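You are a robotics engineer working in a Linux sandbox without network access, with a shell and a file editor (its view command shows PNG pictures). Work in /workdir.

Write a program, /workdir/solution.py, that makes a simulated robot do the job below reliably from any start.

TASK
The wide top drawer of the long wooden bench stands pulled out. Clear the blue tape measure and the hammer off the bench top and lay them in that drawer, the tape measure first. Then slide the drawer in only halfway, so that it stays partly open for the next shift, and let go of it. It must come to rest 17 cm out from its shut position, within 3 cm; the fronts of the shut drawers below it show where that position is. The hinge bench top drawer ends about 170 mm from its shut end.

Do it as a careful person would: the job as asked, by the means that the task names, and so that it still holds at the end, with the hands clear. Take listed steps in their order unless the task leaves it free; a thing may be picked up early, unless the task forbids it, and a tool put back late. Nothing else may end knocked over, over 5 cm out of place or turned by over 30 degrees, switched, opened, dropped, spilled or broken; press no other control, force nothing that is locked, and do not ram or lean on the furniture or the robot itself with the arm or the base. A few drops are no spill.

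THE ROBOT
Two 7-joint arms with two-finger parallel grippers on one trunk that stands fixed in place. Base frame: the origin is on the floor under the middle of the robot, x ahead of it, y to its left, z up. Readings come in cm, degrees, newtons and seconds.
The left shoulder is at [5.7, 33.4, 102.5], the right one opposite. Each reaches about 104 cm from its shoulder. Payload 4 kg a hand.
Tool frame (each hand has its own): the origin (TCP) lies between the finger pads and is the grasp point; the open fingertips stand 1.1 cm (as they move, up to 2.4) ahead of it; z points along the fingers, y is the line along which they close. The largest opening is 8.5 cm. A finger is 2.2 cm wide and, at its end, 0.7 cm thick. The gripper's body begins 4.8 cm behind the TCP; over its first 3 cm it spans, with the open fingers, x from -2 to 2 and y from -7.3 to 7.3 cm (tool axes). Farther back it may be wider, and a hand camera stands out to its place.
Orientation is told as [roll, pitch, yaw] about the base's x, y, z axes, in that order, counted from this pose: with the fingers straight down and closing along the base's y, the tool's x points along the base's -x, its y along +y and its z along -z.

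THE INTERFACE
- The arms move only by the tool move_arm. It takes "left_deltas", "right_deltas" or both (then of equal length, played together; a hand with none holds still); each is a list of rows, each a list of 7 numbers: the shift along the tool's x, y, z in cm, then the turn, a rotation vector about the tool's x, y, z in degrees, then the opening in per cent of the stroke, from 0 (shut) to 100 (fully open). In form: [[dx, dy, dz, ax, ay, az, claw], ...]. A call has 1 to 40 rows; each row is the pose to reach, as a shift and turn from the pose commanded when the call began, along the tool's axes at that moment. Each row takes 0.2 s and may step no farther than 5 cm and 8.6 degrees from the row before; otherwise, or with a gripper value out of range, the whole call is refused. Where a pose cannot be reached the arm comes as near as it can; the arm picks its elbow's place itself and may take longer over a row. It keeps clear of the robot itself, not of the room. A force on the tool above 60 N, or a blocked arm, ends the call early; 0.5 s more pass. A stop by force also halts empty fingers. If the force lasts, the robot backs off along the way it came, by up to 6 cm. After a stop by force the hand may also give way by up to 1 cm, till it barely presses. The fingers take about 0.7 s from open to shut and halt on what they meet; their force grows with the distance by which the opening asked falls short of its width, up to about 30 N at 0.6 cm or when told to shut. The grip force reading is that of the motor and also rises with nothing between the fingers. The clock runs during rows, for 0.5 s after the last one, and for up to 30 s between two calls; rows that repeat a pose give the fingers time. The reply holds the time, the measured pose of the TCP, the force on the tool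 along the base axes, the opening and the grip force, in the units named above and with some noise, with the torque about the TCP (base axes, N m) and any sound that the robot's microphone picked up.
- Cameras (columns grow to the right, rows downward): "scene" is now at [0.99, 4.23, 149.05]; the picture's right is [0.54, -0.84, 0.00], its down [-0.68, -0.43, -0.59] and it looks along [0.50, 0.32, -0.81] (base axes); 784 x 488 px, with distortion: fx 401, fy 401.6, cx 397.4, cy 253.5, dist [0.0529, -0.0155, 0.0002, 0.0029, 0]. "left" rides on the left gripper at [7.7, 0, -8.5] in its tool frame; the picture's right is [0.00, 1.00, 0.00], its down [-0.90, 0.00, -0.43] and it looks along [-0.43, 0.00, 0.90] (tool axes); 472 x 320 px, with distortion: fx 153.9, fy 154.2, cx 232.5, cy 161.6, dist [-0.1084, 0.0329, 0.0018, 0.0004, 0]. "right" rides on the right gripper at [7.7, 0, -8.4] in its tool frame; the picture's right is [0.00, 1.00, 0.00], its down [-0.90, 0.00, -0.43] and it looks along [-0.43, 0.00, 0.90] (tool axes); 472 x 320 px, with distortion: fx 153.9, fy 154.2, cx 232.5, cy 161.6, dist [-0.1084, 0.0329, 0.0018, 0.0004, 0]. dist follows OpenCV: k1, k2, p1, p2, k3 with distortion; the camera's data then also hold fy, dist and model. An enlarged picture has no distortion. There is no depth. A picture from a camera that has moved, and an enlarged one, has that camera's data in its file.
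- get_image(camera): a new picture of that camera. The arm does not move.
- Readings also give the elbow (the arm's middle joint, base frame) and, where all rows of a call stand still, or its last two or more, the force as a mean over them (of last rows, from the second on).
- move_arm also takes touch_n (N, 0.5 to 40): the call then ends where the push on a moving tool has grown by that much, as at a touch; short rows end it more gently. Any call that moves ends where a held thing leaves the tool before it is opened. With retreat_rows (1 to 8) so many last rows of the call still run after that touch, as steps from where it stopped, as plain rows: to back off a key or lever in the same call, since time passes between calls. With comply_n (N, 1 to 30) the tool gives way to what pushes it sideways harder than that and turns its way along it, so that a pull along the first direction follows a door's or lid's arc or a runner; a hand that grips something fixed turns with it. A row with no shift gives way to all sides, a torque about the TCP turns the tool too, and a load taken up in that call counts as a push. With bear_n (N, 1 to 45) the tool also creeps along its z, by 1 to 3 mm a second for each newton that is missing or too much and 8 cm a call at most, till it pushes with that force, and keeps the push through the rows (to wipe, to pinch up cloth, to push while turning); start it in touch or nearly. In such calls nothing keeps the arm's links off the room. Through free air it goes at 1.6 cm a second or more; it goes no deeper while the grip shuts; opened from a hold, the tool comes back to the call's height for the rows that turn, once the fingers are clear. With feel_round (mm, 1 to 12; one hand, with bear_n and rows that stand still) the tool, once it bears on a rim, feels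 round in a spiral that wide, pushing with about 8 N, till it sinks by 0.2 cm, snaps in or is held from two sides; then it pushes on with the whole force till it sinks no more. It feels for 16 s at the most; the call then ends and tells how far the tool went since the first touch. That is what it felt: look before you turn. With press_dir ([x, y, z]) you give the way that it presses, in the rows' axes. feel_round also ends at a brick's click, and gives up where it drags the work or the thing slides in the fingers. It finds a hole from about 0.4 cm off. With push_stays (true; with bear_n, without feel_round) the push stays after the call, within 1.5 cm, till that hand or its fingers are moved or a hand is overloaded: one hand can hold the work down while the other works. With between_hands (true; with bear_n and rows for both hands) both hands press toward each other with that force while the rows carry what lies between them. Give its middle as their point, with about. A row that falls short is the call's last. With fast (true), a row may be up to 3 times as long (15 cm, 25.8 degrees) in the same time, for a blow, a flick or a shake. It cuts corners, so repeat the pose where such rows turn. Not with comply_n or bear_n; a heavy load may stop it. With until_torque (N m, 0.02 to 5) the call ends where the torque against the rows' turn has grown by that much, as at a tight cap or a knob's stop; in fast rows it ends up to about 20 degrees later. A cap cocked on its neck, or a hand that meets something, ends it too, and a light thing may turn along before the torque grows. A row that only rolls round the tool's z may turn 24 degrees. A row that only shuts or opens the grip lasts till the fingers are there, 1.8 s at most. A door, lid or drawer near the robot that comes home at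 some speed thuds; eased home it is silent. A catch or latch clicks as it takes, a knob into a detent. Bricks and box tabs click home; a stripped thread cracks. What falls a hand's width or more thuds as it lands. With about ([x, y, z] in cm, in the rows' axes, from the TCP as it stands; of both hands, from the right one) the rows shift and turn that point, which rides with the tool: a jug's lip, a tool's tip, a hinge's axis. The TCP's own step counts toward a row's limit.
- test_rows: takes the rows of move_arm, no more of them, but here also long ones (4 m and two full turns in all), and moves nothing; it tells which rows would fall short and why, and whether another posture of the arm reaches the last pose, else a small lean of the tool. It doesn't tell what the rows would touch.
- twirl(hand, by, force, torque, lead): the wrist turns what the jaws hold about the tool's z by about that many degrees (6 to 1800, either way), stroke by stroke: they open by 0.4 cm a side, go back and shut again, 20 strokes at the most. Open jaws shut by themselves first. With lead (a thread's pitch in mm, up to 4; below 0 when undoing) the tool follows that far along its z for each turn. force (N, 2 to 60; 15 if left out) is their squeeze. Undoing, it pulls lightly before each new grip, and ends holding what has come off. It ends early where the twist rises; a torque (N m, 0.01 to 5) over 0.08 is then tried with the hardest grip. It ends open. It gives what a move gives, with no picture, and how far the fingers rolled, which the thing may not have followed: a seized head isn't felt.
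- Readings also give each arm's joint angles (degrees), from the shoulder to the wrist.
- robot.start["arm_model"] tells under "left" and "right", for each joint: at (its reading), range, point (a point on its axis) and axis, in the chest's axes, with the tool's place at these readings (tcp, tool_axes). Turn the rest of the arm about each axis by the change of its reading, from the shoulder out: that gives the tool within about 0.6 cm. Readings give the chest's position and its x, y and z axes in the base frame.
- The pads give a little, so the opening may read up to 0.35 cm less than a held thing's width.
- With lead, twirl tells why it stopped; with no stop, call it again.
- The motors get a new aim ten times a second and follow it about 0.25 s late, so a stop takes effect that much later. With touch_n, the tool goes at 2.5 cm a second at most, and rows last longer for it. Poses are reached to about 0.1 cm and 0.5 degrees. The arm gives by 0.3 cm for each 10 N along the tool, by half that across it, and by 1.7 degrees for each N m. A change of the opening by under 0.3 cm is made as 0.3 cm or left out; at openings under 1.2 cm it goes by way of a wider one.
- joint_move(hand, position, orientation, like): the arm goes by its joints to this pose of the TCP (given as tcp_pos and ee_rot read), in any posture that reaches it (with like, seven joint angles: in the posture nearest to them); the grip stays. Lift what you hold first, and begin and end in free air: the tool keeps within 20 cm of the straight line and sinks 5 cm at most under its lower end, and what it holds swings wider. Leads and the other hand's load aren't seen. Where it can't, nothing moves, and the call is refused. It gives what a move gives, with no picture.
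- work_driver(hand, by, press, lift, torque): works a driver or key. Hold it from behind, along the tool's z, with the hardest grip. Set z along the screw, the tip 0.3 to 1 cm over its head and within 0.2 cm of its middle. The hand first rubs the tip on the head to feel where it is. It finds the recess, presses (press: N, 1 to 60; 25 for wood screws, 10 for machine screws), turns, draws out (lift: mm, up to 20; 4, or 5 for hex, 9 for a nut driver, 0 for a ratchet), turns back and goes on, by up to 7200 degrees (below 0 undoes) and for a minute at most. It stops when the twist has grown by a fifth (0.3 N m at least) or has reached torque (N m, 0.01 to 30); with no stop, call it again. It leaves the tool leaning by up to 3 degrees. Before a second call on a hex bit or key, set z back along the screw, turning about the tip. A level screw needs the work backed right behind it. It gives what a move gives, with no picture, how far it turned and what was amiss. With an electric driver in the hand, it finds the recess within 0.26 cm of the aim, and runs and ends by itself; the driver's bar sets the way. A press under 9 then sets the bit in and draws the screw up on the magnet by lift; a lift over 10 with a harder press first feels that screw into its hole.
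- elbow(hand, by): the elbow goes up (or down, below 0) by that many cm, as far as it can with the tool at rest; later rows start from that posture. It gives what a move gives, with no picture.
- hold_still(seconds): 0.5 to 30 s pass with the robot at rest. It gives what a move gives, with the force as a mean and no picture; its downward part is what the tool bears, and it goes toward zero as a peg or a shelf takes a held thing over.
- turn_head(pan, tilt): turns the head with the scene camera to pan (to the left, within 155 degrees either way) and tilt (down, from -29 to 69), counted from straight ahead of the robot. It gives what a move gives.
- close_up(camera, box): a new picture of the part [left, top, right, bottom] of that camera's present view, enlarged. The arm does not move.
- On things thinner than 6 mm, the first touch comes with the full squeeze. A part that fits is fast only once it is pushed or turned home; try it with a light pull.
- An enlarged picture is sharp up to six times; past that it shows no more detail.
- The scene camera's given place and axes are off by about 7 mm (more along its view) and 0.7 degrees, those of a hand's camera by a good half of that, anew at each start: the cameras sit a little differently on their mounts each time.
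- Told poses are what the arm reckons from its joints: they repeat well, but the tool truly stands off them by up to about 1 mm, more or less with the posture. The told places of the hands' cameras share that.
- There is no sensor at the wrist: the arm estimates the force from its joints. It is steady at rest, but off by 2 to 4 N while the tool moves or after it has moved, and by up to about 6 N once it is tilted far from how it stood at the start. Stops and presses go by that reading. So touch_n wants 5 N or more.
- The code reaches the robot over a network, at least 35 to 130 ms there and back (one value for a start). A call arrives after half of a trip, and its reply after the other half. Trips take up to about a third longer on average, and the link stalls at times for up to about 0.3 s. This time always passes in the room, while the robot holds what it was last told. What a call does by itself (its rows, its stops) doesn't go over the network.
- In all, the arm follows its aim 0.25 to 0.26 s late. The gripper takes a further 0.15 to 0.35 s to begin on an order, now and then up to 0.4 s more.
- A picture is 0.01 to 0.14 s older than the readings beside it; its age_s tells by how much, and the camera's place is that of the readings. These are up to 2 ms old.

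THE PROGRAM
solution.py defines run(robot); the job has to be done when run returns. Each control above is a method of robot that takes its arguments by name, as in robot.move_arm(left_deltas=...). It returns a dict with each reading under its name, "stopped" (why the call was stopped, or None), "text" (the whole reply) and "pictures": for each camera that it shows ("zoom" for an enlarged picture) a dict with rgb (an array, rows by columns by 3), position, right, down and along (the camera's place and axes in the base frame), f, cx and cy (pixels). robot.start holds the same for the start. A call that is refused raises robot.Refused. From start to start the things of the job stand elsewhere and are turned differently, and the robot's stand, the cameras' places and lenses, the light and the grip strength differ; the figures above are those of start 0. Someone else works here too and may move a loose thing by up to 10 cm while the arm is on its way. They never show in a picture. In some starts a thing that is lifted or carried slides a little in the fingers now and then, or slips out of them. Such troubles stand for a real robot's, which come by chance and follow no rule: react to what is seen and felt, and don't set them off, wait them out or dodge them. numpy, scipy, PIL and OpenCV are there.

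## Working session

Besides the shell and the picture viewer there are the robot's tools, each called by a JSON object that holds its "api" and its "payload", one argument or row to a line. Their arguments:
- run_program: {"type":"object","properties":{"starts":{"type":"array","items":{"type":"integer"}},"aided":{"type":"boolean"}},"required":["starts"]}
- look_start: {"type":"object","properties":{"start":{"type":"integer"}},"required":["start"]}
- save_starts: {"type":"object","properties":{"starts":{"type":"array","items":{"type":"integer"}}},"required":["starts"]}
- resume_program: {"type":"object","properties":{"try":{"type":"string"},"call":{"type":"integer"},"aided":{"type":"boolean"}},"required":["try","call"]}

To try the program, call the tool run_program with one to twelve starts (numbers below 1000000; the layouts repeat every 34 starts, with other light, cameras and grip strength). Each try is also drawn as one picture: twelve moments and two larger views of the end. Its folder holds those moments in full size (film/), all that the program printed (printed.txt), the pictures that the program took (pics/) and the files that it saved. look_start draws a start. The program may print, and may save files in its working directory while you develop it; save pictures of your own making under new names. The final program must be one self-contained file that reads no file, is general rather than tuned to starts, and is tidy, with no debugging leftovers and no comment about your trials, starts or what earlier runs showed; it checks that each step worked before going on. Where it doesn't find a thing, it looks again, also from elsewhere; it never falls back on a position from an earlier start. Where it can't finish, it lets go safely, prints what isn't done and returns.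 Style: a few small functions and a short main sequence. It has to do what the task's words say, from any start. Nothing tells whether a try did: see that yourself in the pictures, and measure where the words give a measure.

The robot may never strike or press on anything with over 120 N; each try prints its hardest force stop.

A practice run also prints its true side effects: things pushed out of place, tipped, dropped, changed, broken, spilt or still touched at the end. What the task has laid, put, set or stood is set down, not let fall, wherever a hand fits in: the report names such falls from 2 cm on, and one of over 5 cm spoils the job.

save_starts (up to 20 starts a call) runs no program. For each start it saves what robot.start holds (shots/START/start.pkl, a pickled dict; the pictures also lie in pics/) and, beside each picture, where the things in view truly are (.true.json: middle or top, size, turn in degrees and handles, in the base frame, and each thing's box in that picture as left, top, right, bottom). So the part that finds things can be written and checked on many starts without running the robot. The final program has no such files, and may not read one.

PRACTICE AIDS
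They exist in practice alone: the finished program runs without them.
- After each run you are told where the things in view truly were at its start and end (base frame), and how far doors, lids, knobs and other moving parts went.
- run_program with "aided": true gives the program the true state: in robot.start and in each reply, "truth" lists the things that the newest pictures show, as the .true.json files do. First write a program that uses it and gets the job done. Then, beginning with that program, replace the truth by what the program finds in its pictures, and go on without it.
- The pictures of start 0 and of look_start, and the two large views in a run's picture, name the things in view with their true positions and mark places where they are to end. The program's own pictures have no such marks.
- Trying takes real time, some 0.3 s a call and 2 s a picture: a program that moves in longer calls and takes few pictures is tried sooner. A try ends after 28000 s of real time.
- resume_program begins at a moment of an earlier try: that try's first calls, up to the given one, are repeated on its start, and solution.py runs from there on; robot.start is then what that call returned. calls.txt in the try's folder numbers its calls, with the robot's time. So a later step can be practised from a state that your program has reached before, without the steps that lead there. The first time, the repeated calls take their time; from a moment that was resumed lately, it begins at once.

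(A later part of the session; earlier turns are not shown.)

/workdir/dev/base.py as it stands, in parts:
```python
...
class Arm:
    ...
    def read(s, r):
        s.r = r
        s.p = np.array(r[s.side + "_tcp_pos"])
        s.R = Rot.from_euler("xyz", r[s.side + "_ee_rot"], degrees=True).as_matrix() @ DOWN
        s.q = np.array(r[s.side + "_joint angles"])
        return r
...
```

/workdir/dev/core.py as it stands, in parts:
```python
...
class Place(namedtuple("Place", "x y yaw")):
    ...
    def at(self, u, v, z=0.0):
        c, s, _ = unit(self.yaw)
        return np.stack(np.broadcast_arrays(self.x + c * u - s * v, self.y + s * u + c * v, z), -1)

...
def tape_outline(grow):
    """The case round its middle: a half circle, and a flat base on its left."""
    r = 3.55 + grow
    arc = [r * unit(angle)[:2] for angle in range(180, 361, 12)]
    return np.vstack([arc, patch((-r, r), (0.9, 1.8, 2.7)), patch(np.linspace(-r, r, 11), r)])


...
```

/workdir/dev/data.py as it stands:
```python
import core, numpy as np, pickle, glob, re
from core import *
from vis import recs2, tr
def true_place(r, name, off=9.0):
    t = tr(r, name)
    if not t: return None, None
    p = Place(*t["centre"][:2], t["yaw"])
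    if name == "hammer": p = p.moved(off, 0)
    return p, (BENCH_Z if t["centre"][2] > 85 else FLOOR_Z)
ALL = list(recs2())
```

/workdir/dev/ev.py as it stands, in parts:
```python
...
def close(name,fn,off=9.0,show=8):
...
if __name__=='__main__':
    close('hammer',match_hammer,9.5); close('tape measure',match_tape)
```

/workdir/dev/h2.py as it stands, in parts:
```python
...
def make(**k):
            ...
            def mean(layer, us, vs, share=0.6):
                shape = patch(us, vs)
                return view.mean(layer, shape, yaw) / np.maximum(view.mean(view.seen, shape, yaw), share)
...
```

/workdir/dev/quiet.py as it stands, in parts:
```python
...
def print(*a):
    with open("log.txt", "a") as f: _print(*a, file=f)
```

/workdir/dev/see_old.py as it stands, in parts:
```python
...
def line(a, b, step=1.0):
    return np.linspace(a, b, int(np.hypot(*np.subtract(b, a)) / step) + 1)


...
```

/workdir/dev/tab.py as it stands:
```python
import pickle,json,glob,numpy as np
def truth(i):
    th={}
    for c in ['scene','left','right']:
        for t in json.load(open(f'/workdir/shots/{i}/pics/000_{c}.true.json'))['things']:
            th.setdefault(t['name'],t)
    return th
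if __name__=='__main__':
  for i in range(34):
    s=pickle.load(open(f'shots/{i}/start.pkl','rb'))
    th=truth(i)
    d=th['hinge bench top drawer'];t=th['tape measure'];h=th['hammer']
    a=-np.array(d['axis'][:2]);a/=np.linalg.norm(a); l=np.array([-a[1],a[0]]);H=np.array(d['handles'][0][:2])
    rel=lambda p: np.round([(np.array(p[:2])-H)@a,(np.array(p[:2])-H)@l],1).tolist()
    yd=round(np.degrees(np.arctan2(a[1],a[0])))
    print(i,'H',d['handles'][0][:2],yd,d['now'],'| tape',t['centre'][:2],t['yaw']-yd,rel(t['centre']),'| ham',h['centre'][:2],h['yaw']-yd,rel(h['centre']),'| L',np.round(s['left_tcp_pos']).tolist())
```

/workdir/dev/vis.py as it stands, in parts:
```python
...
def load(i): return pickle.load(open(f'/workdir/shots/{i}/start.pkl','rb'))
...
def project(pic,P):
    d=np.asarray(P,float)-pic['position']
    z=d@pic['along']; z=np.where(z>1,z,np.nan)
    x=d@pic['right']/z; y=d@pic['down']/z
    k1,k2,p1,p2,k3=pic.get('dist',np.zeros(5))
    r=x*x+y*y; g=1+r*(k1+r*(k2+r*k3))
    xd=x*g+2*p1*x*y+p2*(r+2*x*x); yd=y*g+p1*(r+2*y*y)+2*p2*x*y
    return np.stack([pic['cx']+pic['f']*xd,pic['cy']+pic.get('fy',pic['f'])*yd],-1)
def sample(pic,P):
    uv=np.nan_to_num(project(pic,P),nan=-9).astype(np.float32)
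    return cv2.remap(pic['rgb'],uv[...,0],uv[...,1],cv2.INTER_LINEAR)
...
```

```bash
cd /workdir/dev; cat > v7.py <<'E'
from data import *
from PIL import Image
from vis import sample
sel=[r for r in ALL if r['thing']=='tape measure' and r['tag']=='pick10']
seen=set();out=[]
for r in sel:
    if r['start'] in seen: continue
    seen.add(r['start'])
    p,l=true_place(r,'tape measure'); pic=r['pic']
    us=np.arange(7,-7,-0.1);vs=np.arange(7,-7,-0.1)
    im=sample(pic,p.at(us[:,None],vs[None],l+3.3)).astype(np.float32)
    b=cv2.GaussianBlur(im,(0,0),1.5)
    rb=np.log((b[...,2]+10)/(b[...,0]+10)); rg=np.log((b[...,1]+10)/(b[...,0]+10))
    g=lambda x,lo,hi:np.repeat(np.clip((x-lo)/(hi-lo)*255,0,255)[...,None],3,2)
    t=np.hstack([im,g(rb,-0.3,0.2),g(rg,-0.1,0.15)]).astype(np.uint8).copy()
    cv2.putText(t,str(r['start']),(2,12),0,0.45,(0,255,0),1)
    for u,v in tape_outline(0): t[int((7-u)/0.1),int((7-v)/0.1)]=(255,0,0)
    out.append(t)
out=out[:28]
while len(out)%4: out.append(out[0]*0)
Image.fromarray(np.vstack([np.hstack(out[i:i+4]) for i in range(0,len(out),4)])).save('a.png')
E
python v7.py
```

```text
(no output)
```

View /workdir/dev/a.png

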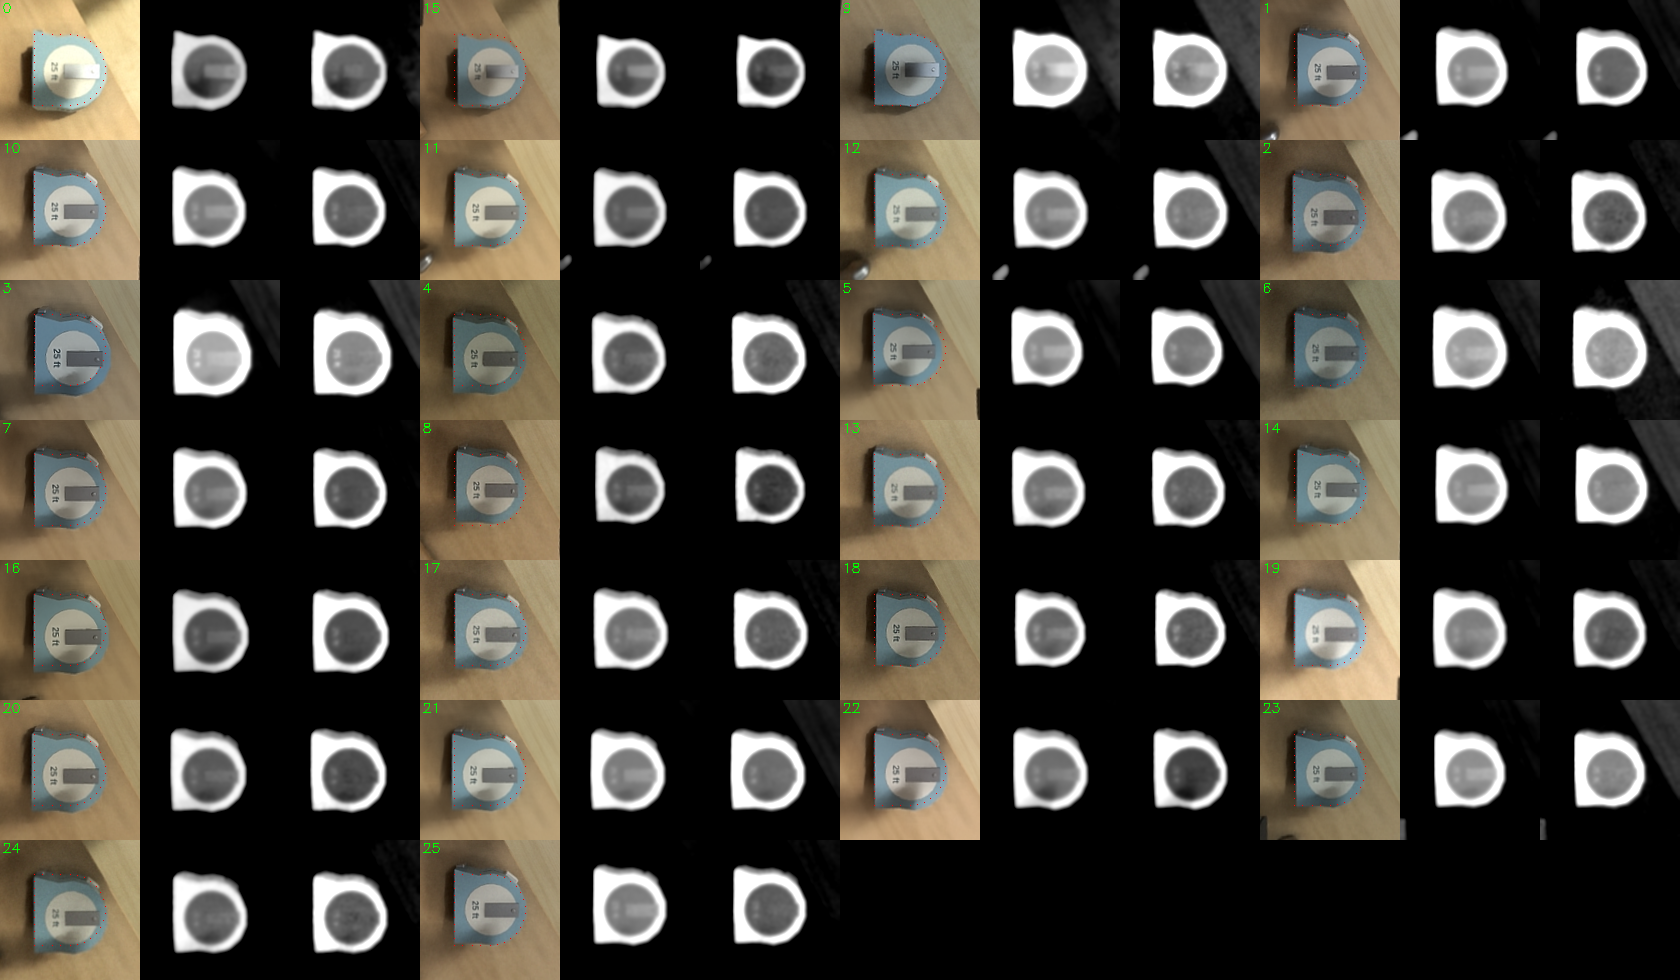

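```bash
cd /workdir/dev; cat > v8.py <<'E'
from data import *
from PIL import Image
from vis import project
def tool(pic):
    al,dn,rt=(np.array(pic[k]) for k in('along','down','right'))
    a=np.radians(25.5); z=al*np.cos(a)+dn*np.sin(a); x=-(al*np.sin(a)-dn*np.cos(a))*1
    return x,rt,z
r=ALL[2]; print(r['pic']['along'],r['pic']['down'],r['pic']['right'],r['pic']['position'],r['pic']['f'],r['pic']['rgb'].shape, r['pic'].keys())
out=[]
for s in (3,15,6,0):
    r=next(r for r in ALL if r['start']==s and r['tag']=='pick10'); pic=r['pic']
    al,dn,rt=(np.array(pic[k]) for k in('along','down','right'))
    X=-0.43*al-0.903*dn; Z=0.903*al-0.43*dn
    tcp=pic['position']-7.7*X+8.45*Z
    im=np.uint8(255*(pic['rgb']/255.)**0.6).copy(); k=2; im=cv2.resize(im,None,fx=k,fy=k)
    for sg in (1,-1):
        for a,b in (((1.1,4.25,1.1),(-1.1,4.25,1.1)),((1.1,4.25,1.1),(1.1,4.95,1.1)),((1.1,4.25,1.1),(1.1,4.25,-2.6)),((-1.1,4.25,1.1),(-1.1,4.25,-2.6)),((1.1,4.95,1.1),(1.1,4.95,-2.6))):
            P=[tcp+p[0]*X+sg*p[1]*rt+p[2]*Z for p in (a,b)]
            uv=(project(pic,np.array(P))+0.5)*k-0.5
            cv2.line(im,*[tuple(np.int32(np.round(x))) for x in uv],(255,0,0),1)
    h=im.shape[0]; out.append(im[int(h*0.7):])
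Image.fromarray(np.vstack(out)).save('a.png')
E
python v8.py
```

```text
[-0.1804 -0.2971 -0.9376] [-0.4907 -0.7991  0.3475] [ 0.8525 -0.5229  0.0017] [ 73.1797076   56.46884211 111.03019883] 194.5 (319, 472, 3) dict_keys(['position', 'right', 'down', 'along', 'f', 'cx', 'cy', 'age_s', 'rgb', 'on_hand'])
```

View /workdir/dev/a.png

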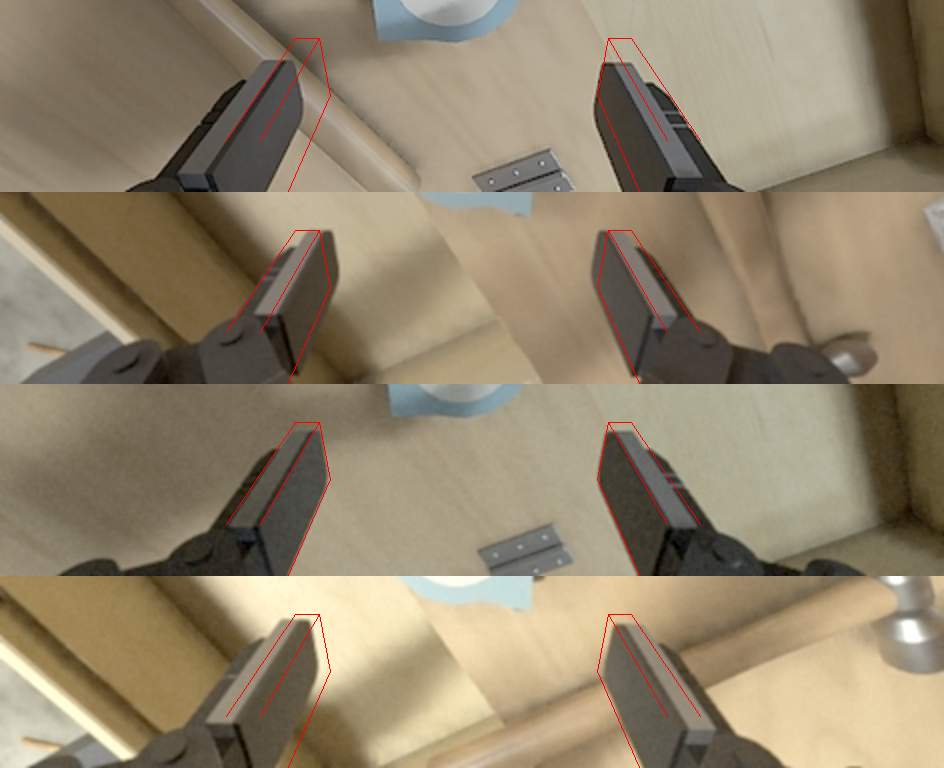

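```bash
cd /workdir/dev; cat > cal3.py <<'E'
from data import *
from multiprocessing import Pool
def project(pic, points):
    rays = points - pic["position"]
    depth = np.maximum(rays @ pic["along"], 1e-3)
    x, y = (np.clip(rays @ pic[axis] / depth, -3, 3) for axis in ("right", "down"))
    k1, k2, p1, p2, k3 = pic.get("dist", np.zeros(5))
    r2 = x * x + y * y
    gain = 1 + r2 * (k1 + r2 * (k2 + r2 * k3))
    col = pic["cx"] + pic["f"] * (x * gain + 2 * p1 * x * y + p2 * (r2 + 2 * x * x))
    row = pic["cy"] + pic.get("fy", pic["f"]) * (y * gain + p1 * (r2 + 2 * y * y) + 2 * p2 * x * y)
    return cv2.remap(np.float32(pic["rgb"]), np.float32(col), np.float32(row), cv2.INTER_LINEAR, borderMode=cv2.BORDER_REPLICATE)
def fingertips(grow, tip=1.1):
    inner, end, outer = 4.25 - grow, tip + 1.3*grow, 4.95 + grow
    points = [(-1.1, inner, z) for z in (0.9, 0.2, -0.5, -1.2)] + [(x, inner, tip) for x in (-0.7, 0, 0.7)] + [(1.1, y, end) for y in (4.4, 4.6, 4.8)] + [(1.1, outer, z) for z in (0.9, 0.5)]
    return np.vstack([points, np.multiply(points, (1, -1, 1))])
def camera_error(pic, pos, R, g=0.08):
    steps = np.arange(-1.5, 1.51, 0.1)
    errors = np.array(list(product(steps, steps, steps)))
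    outside, inside = (np.log(project(pic, pos + (fingertips(grow) - errors[:, None]) @ R.T)[..., 0] + 10) for grow in (g, -g))
    sc = np.tanh((outside - inside) / 0.6).mean(1)
    return errors[sc.argmax()], sc.max()
def tool(pic, r):
    al,dn,rt=(np.array(pic[k]) for k in('along','down','right'))
    a=np.arcsin(0.43)
    X=-np.sin(a)*al-np.cos(a)*dn; Z=np.cos(a)*al-np.sin(a)*dn
    return np.array([X,rt,Z]).T
def one(i):
    r=ALL[i]; pic=r['pic']
    if not pic.get('on_hand'): return None
    R=tool(pic,r); pos=pic['position']-R@np.array([7.7,0,-8.45])
    return camera_error(pic,pos,R)
if __name__=='__main__':
    import time;t=time.time()
    with Pool(2) as P: out=P.map(one,range(len(ALL)))
    print((time.time()-t)*2/len(ALL))
    pickle.dump(out,open('cal.pkl','wb'))
    runs=sorted({r['run'] for r in ALL})
    for run in runs:
        E=np.array([[*o[0],o[1]] for o,r in zip(out,ALL) if r['run']==run]); m=np.median(E,0)
        print(run,len(E),m.round(2),'first',E[0].round(2),'maxdev',abs(E-m)[:,:3].max(0).round(2),'min score',E[:,3].min().round(2))
E
python cal3.py
```

```text
0.13566416702913434
010_start0 11 [-0.3  0.1  0.6  0.6] first [-0.6   0.1   0.6   0.37] maxdev [0.3 0.2 0.3] min score 0.34
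010_start15 11 [ 0.4   0.   -0.6   0.59] first [0.   0.   0.9  0.35] maxdev [1.9 0.9 1.8] min score 0.33
010_start9 13 [ 0.2  -0.1   0.2   0.74] first [ 0.4   0.4  -0.2   0.51] maxdev [0.2 0.5 0.5] min score 0.4
011_start1 14 [ 0.3   0.2  -0.5   0.64] first [ 0.    0.2  -0.8   0.35] maxdev [1.7 0.8 1.6] min score 0.35
011_start10 15 [-0.2   0.2   0.1   0.68] first [-0.5   0.2   0.    0.34] maxdev [0.3 0.1 0.2] min score 0.34
011_start11 16 [-0.1   0.1   0.1   0.57] first [-0.4   0.1   0.    0.33] maxdev [1.4 0.6 1.2] min score 0.33
011_start12 11 [0.   0.2  0.2  0.55] first [-0.2   0.2   0.    0.33] maxdev [1.3 0.6 1.3] min score 0.33
011_start2 11 [ 0.4  -0.3   0.4   0.62] first [ 0.3  -0.3   0.6   0.35] maxdev [0.3 0.2 0.3] min score 0.35
011_start3 24 [0.   0.5  1.1  0.73] first [-0.1   0.5   1.2   0.55] maxdev [0.3 0.5 0.2] min score 0.41
011_start4 11 [0.3  0.3  0.3  0.76] first [0.1  0.3  0.1  0.35] maxdev [1.2 0.6 1.1] min score 0.34
011_start5 14 [ 0.1   0.   -0.5   0.78] first [-0.1   0.   -0.6   0.32] maxdev [1.3 0.6 1.4] min score 0.32
011_start6 22 [0.2  0.   0.1  0.73] first [-0.1   0.1   0.1   0.32] maxdev [0.4 0.1 1.4] min score 0.31
011_start7 14 [-0.1   0.2   0.3   0.71] first [-0.3   0.3   0.1   0.34] maxdev [1.3 0.7 1.6] min score 0.34
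011_start8 11 [ 0.3   0.1  -0.6   0.65] first [-0.2   0.1   0.9   0.34] maxdev [1.3 0.5 1.5] min score 0.32
011_start9 11 [ 0.3  -0.1  -0.1   0.53] first [ 0.3   0.4  -0.1   0.45] maxdev [0.6 0.7 0.5] min score 0.39
012_start13 11 [ 0.   -0.1   0.1   0.69] first [ 0.1  -0.1   0.    0.57] maxdev [0.2 0.  1.1] min score 0.36
012_start14 11 [-0.1   0.4  -0.2   0.69] first [-0.5   0.4   1.4   0.34] maxdev [0.4 0.1 1.6] min score 0.32
012_start16 14 [-0.1   0.4   0.9   0.68] first [-0.4   0.4   0.7   0.38] maxdev [0.4 0.3 0.7] min score 0.32
012_start17 13 [ 0.1  -0.4   0.5   0.77] first [ 0.   -0.4   0.7   0.39] maxdev [0.3 0.2 0.4] min score 0.34
012_start18 15 [ 0.2  -0.3  -0.5   0.78] first [-0.1  -0.3  -0.4   0.36] maxdev [1.3 0.5 1.7] min score 0.33
012_start19 14 [0.2 0.6 0.1 0.6] first [-1.5  -0.3   1.5   0.33] maxdev [1.7 0.9 1.4] min score 0.33
012_start20 11 [0.   0.4  0.8  0.68] first [-0.3   0.5   0.6   0.38] maxdev [0.3 0.1 0.2] min score 0.34
012_start21 11 [0.  0.2 0.3 0.7] first [-0.3   0.2   0.3   0.35] maxdev [1.4 0.6 1.1] min score 0.34
012_start22 11 [0.2 0.1 0.4 0.7] first [0.   0.1  0.2  0.37] maxdev [0.3 0.1 0.2] min score 0.34
012_start23 11 [ 0.5  -0.3  -0.6   0.55] first [ 0.9  -0.1  -1.    0.34] maxdev [1.5 0.6 1.6] min score 0.34
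012_start24 14 [0.2  0.   0.5  0.65] first [-0.1   0.    0.1   0.34] maxdev [0.3 0.1 0.4] min score 0.31
012_start25 11 [-0.3   0.1   0.1   0.64] first [-0.5   0.2   0.    0.36] maxdev [0.4 0.3 0.5] min score 0.35
```

```bash
cd /workdir/dev; cat > t2.py <<'E'
from data import *
out=pickle.load(open('cal.pkl','rb'))
best={}
for o,r in zip(out,ALL):
    k=(r['run'],r['pic']['f'] and 0)
    if o[1]>best.get(r['run'],(0,))[0]: best[r['run']]=(o[1],o[0])
rows=[(o[1],abs(o[0]-best[r['run']][1]).max(),r['tag'],r['run'],r['k']) for o,r in zip(out,ALL) if 'start9' not in r['run'] and r['tag']!='find_drawer']
for lo,hi in ((0,.35),(.35,.4),(.4,.45),(.45,.5),(.5,.55),(.55,.6),(.6,.7),(.7,1)):
    d=[x[1] for x in rows if lo<=x[0]<hi]; print(lo,hi,len(d),np.round(np.percentile(d,[50,90,100]),2) if d else '')
for t in ('measure_drawer','seek','pick10','pick4.5'):
    print(t,np.round(np.percentile([x[0] for x in rows if x[2]==t],[0,10,50,90]),2))
E
python t2.py
python - <<'E'
s=open('/workdir/dev/data.py').read()
s+='''
import os
def recal():
    out=pickle.load(open('cal.pkl','rb')); best={}
    for o,r in zip(out,ALL):
        pic=r['pic']; k=(r['run'],round(pic['f']/(1 if 'dist' not in pic else 1e9)))
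        side=(r['run'], 'start9' in r['run'] and r['tag']=='measure_drawer')
        best[side]=max(best.get(side,(0.45,(0,0,0))),(o[1],tuple(o[0])))
        al,dn,rt=(np.array(pic[k]) for k in('along','down','right')); a=np.arcsin(0.43)
        R=np.array([-np.sin(a)*al-np.cos(a)*dn,rt,np.cos(a)*al-np.sin(a)*dn]).T
        e=np.array(best[side][1])*[1,0,1]
        pic['position']=pic['position']+R@e
if os.environ.get('CAL'): recal()
'''
open('/workdir/dev/data.py','w').write(s)
E
cat > t1.py <<'E'
from h2 import *
close('hammer',make(wd=1,faint=0.12,blur=0.12),show=0); close('tape measure',match_tape,show=0)
E
python t1.py; CAL=1 python t1.py
```

```text
0 0.35 42 [0.3 1.5 1.7]
0.35 0.4 48 [0.35 1.63 1.9 ]
0.4 0.45 3 [0.2  0.28 0.3 ]
0.45 0.5 4 [0.2  0.37 0.4 ]
0.5 0.55 13 [0.1 0.4 0.6]
0.55 0.6 25 [0.1 0.2 0.6]
0.6 0.7 56 [0.  0.1 0.2]
0.7 1 139 [0.  0.1 0.2]
measure_drawer [0.31 0.33 0.36 0.57]
seek [0.32 0.35 0.71 0.78]
pick10 [0.55 0.59 0.73 0.83]
pick4.5 [0.53 0.59 0.7  0.8 ]
pick10 36 score min/p10/med [0.04 0.1  0.19] mean [-0.05 -0.03 -0.04] sd [0.41 0.21 1.77] max [0.82 0.48 3.83]
pick4.5 28 score min/p10/med [0.04 0.06 0.15] mean [-0.07 -0.07  0.26] sd [0.41 0.23 1.51] max [0.9  0.57 3.17]
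pick10 45 score min/p10/med [0.66 0.68 0.93] mean [-0.26 -0.04  0.14] sd [0.36 0.13 1.43] max [0.84 0.32 3.99]
pick4.5 28 score min/p10/med [0.63 0.8  0.92] mean [-0.09 -0.05 -0.48] sd [0.34 0.12 1.57] max [0.74 0.28 3.57]
pick10 36 score min/p10/med [0.05 0.11 0.21] mean [ 0.07 -0.02 -0.04] sd [0.39 0.24 1.77] max [0.96 0.48 3.83]
pick4.5 28 score min/p10/med [0.04 0.07 0.17] mean [ 0.04 -0.09  0.26] sd [0.37 0.23 1.51] max [0.9  0.56 3.17]
pick10 45 score min/p10/med [0.81 0.88 0.96] mean [-0.03 -0.1   0.14] sd [0.15 0.18 1.43] max [0.36 0.43 3.99]
pick4.5 28 score min/p10/med [0.8  0.85 0.94] mean [ 0.01 -0.04 -0.48] sd [0.18 0.11 1.57] max [0.49 0.22 3.57]
```

```bash
cd /workdir/runs; tail -16 011_start9/log.txt | cut -c1-330
```

```text
 109.5 STOWED hammer
 114.0    l n5 [68.3, 12.1, 110.0] a[-45,15,-0] F[-1.3, 1.4, -2.3] T[-0.29, -0.29, -0.01] w 8.51 q[6, 44, -28, 37, 14, 88, 21] 
 114.0 FRONT 1 1.59 err [0.1, 0.8] 0.0 now 33.0
 114.0 EDGE 0.60 opening 32.8
 118.9    l n19 [50.0, 31.8, 86.4] a[45,0,-45] F[0.0, -0.1, -1.4] T[-0.27, -0.25, 0.15] w 8.51 q[-60, 42, -47, 129, -82, 13, 61] 
 121.8    l n4 [49.9, 31.8, 86.3] a[45,0,-45] F[0.2, -0.5, -1.6] T[-0.29, -0.29, 0.17] w 3.85 q[-60, 42, -47, 129, -82, 12, 61] 
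 126.0    l n3 [54.6, 27.3, 79.8] a[45,0,-45] F[0.1, 1.2, -0.6] T[-0.35, -0.07, 0.02] w 3.85 q[-36, 48, -28, 126, -119, 23, 93] 
 128.0    l n4 [54.6, 27.2, 80.0] a[46,-1,-45] F[0.2, -0.8, 0.6] T[-0.73, -0.1, 0.28] w 0.99 q[-36, 48, -28, 126, -119, 23, 92] 
 134.9    l n32 [65.6, 16.2, 79.9] a[46,-0,-45] F[0.8, 4.4, -0.6] T[-0.53, 0.05, 0.48] w 0.99 q[-18, 53, -29, 107, -128, 13, 86] 
 137.1    l n4 [65.6, 16.2, 79.9] a[46,-1,-45] F[0.8, 0.6, -1.9] T[-0.33, -0.1, 0.07] w 3.85 q[-18, 54, -30, 107, -127, 12, 86] 
 139.2    l n7 [61.3, 19.8, 100.0] a[43,1,-45] F[-1.3, 0.1, -2.0] T[-0.14, -0.4, 0.08] w 3.85 q[-50, 48, -80, 106, -128, -27, 89] 
 141.3    l n4 [61.3, 19.8, 100.0] a[43,1,-45] F[-0.1, -0.5, -2.4] T[-0.09, -0.22, 0.11] w 8.47 q[-50, 48, -80, 106, -128, -27, 89] 
 145.8    l n15 [67.9, 12.8, 109.1] a[-38,14,-3] F[-0.6, 1.4, -0.7] T[-0.24, -0.37, 0.03] w 8.47 q[0, 67, -121, 38, -84, -113, 175] ['left hand out of reach, approached as far as the arm can: row 15 (row 15: joint 7 at its end (1 is at the shoulder); short by 1.2 cm and 8.0 degrees)']
 145.8 FRONT 1 1.93 err [-0.3, -0.2] -0.5 now 17.39
 145.8 EDGE 0.48 opening 17.4
 145.8 END 7.618319827
```

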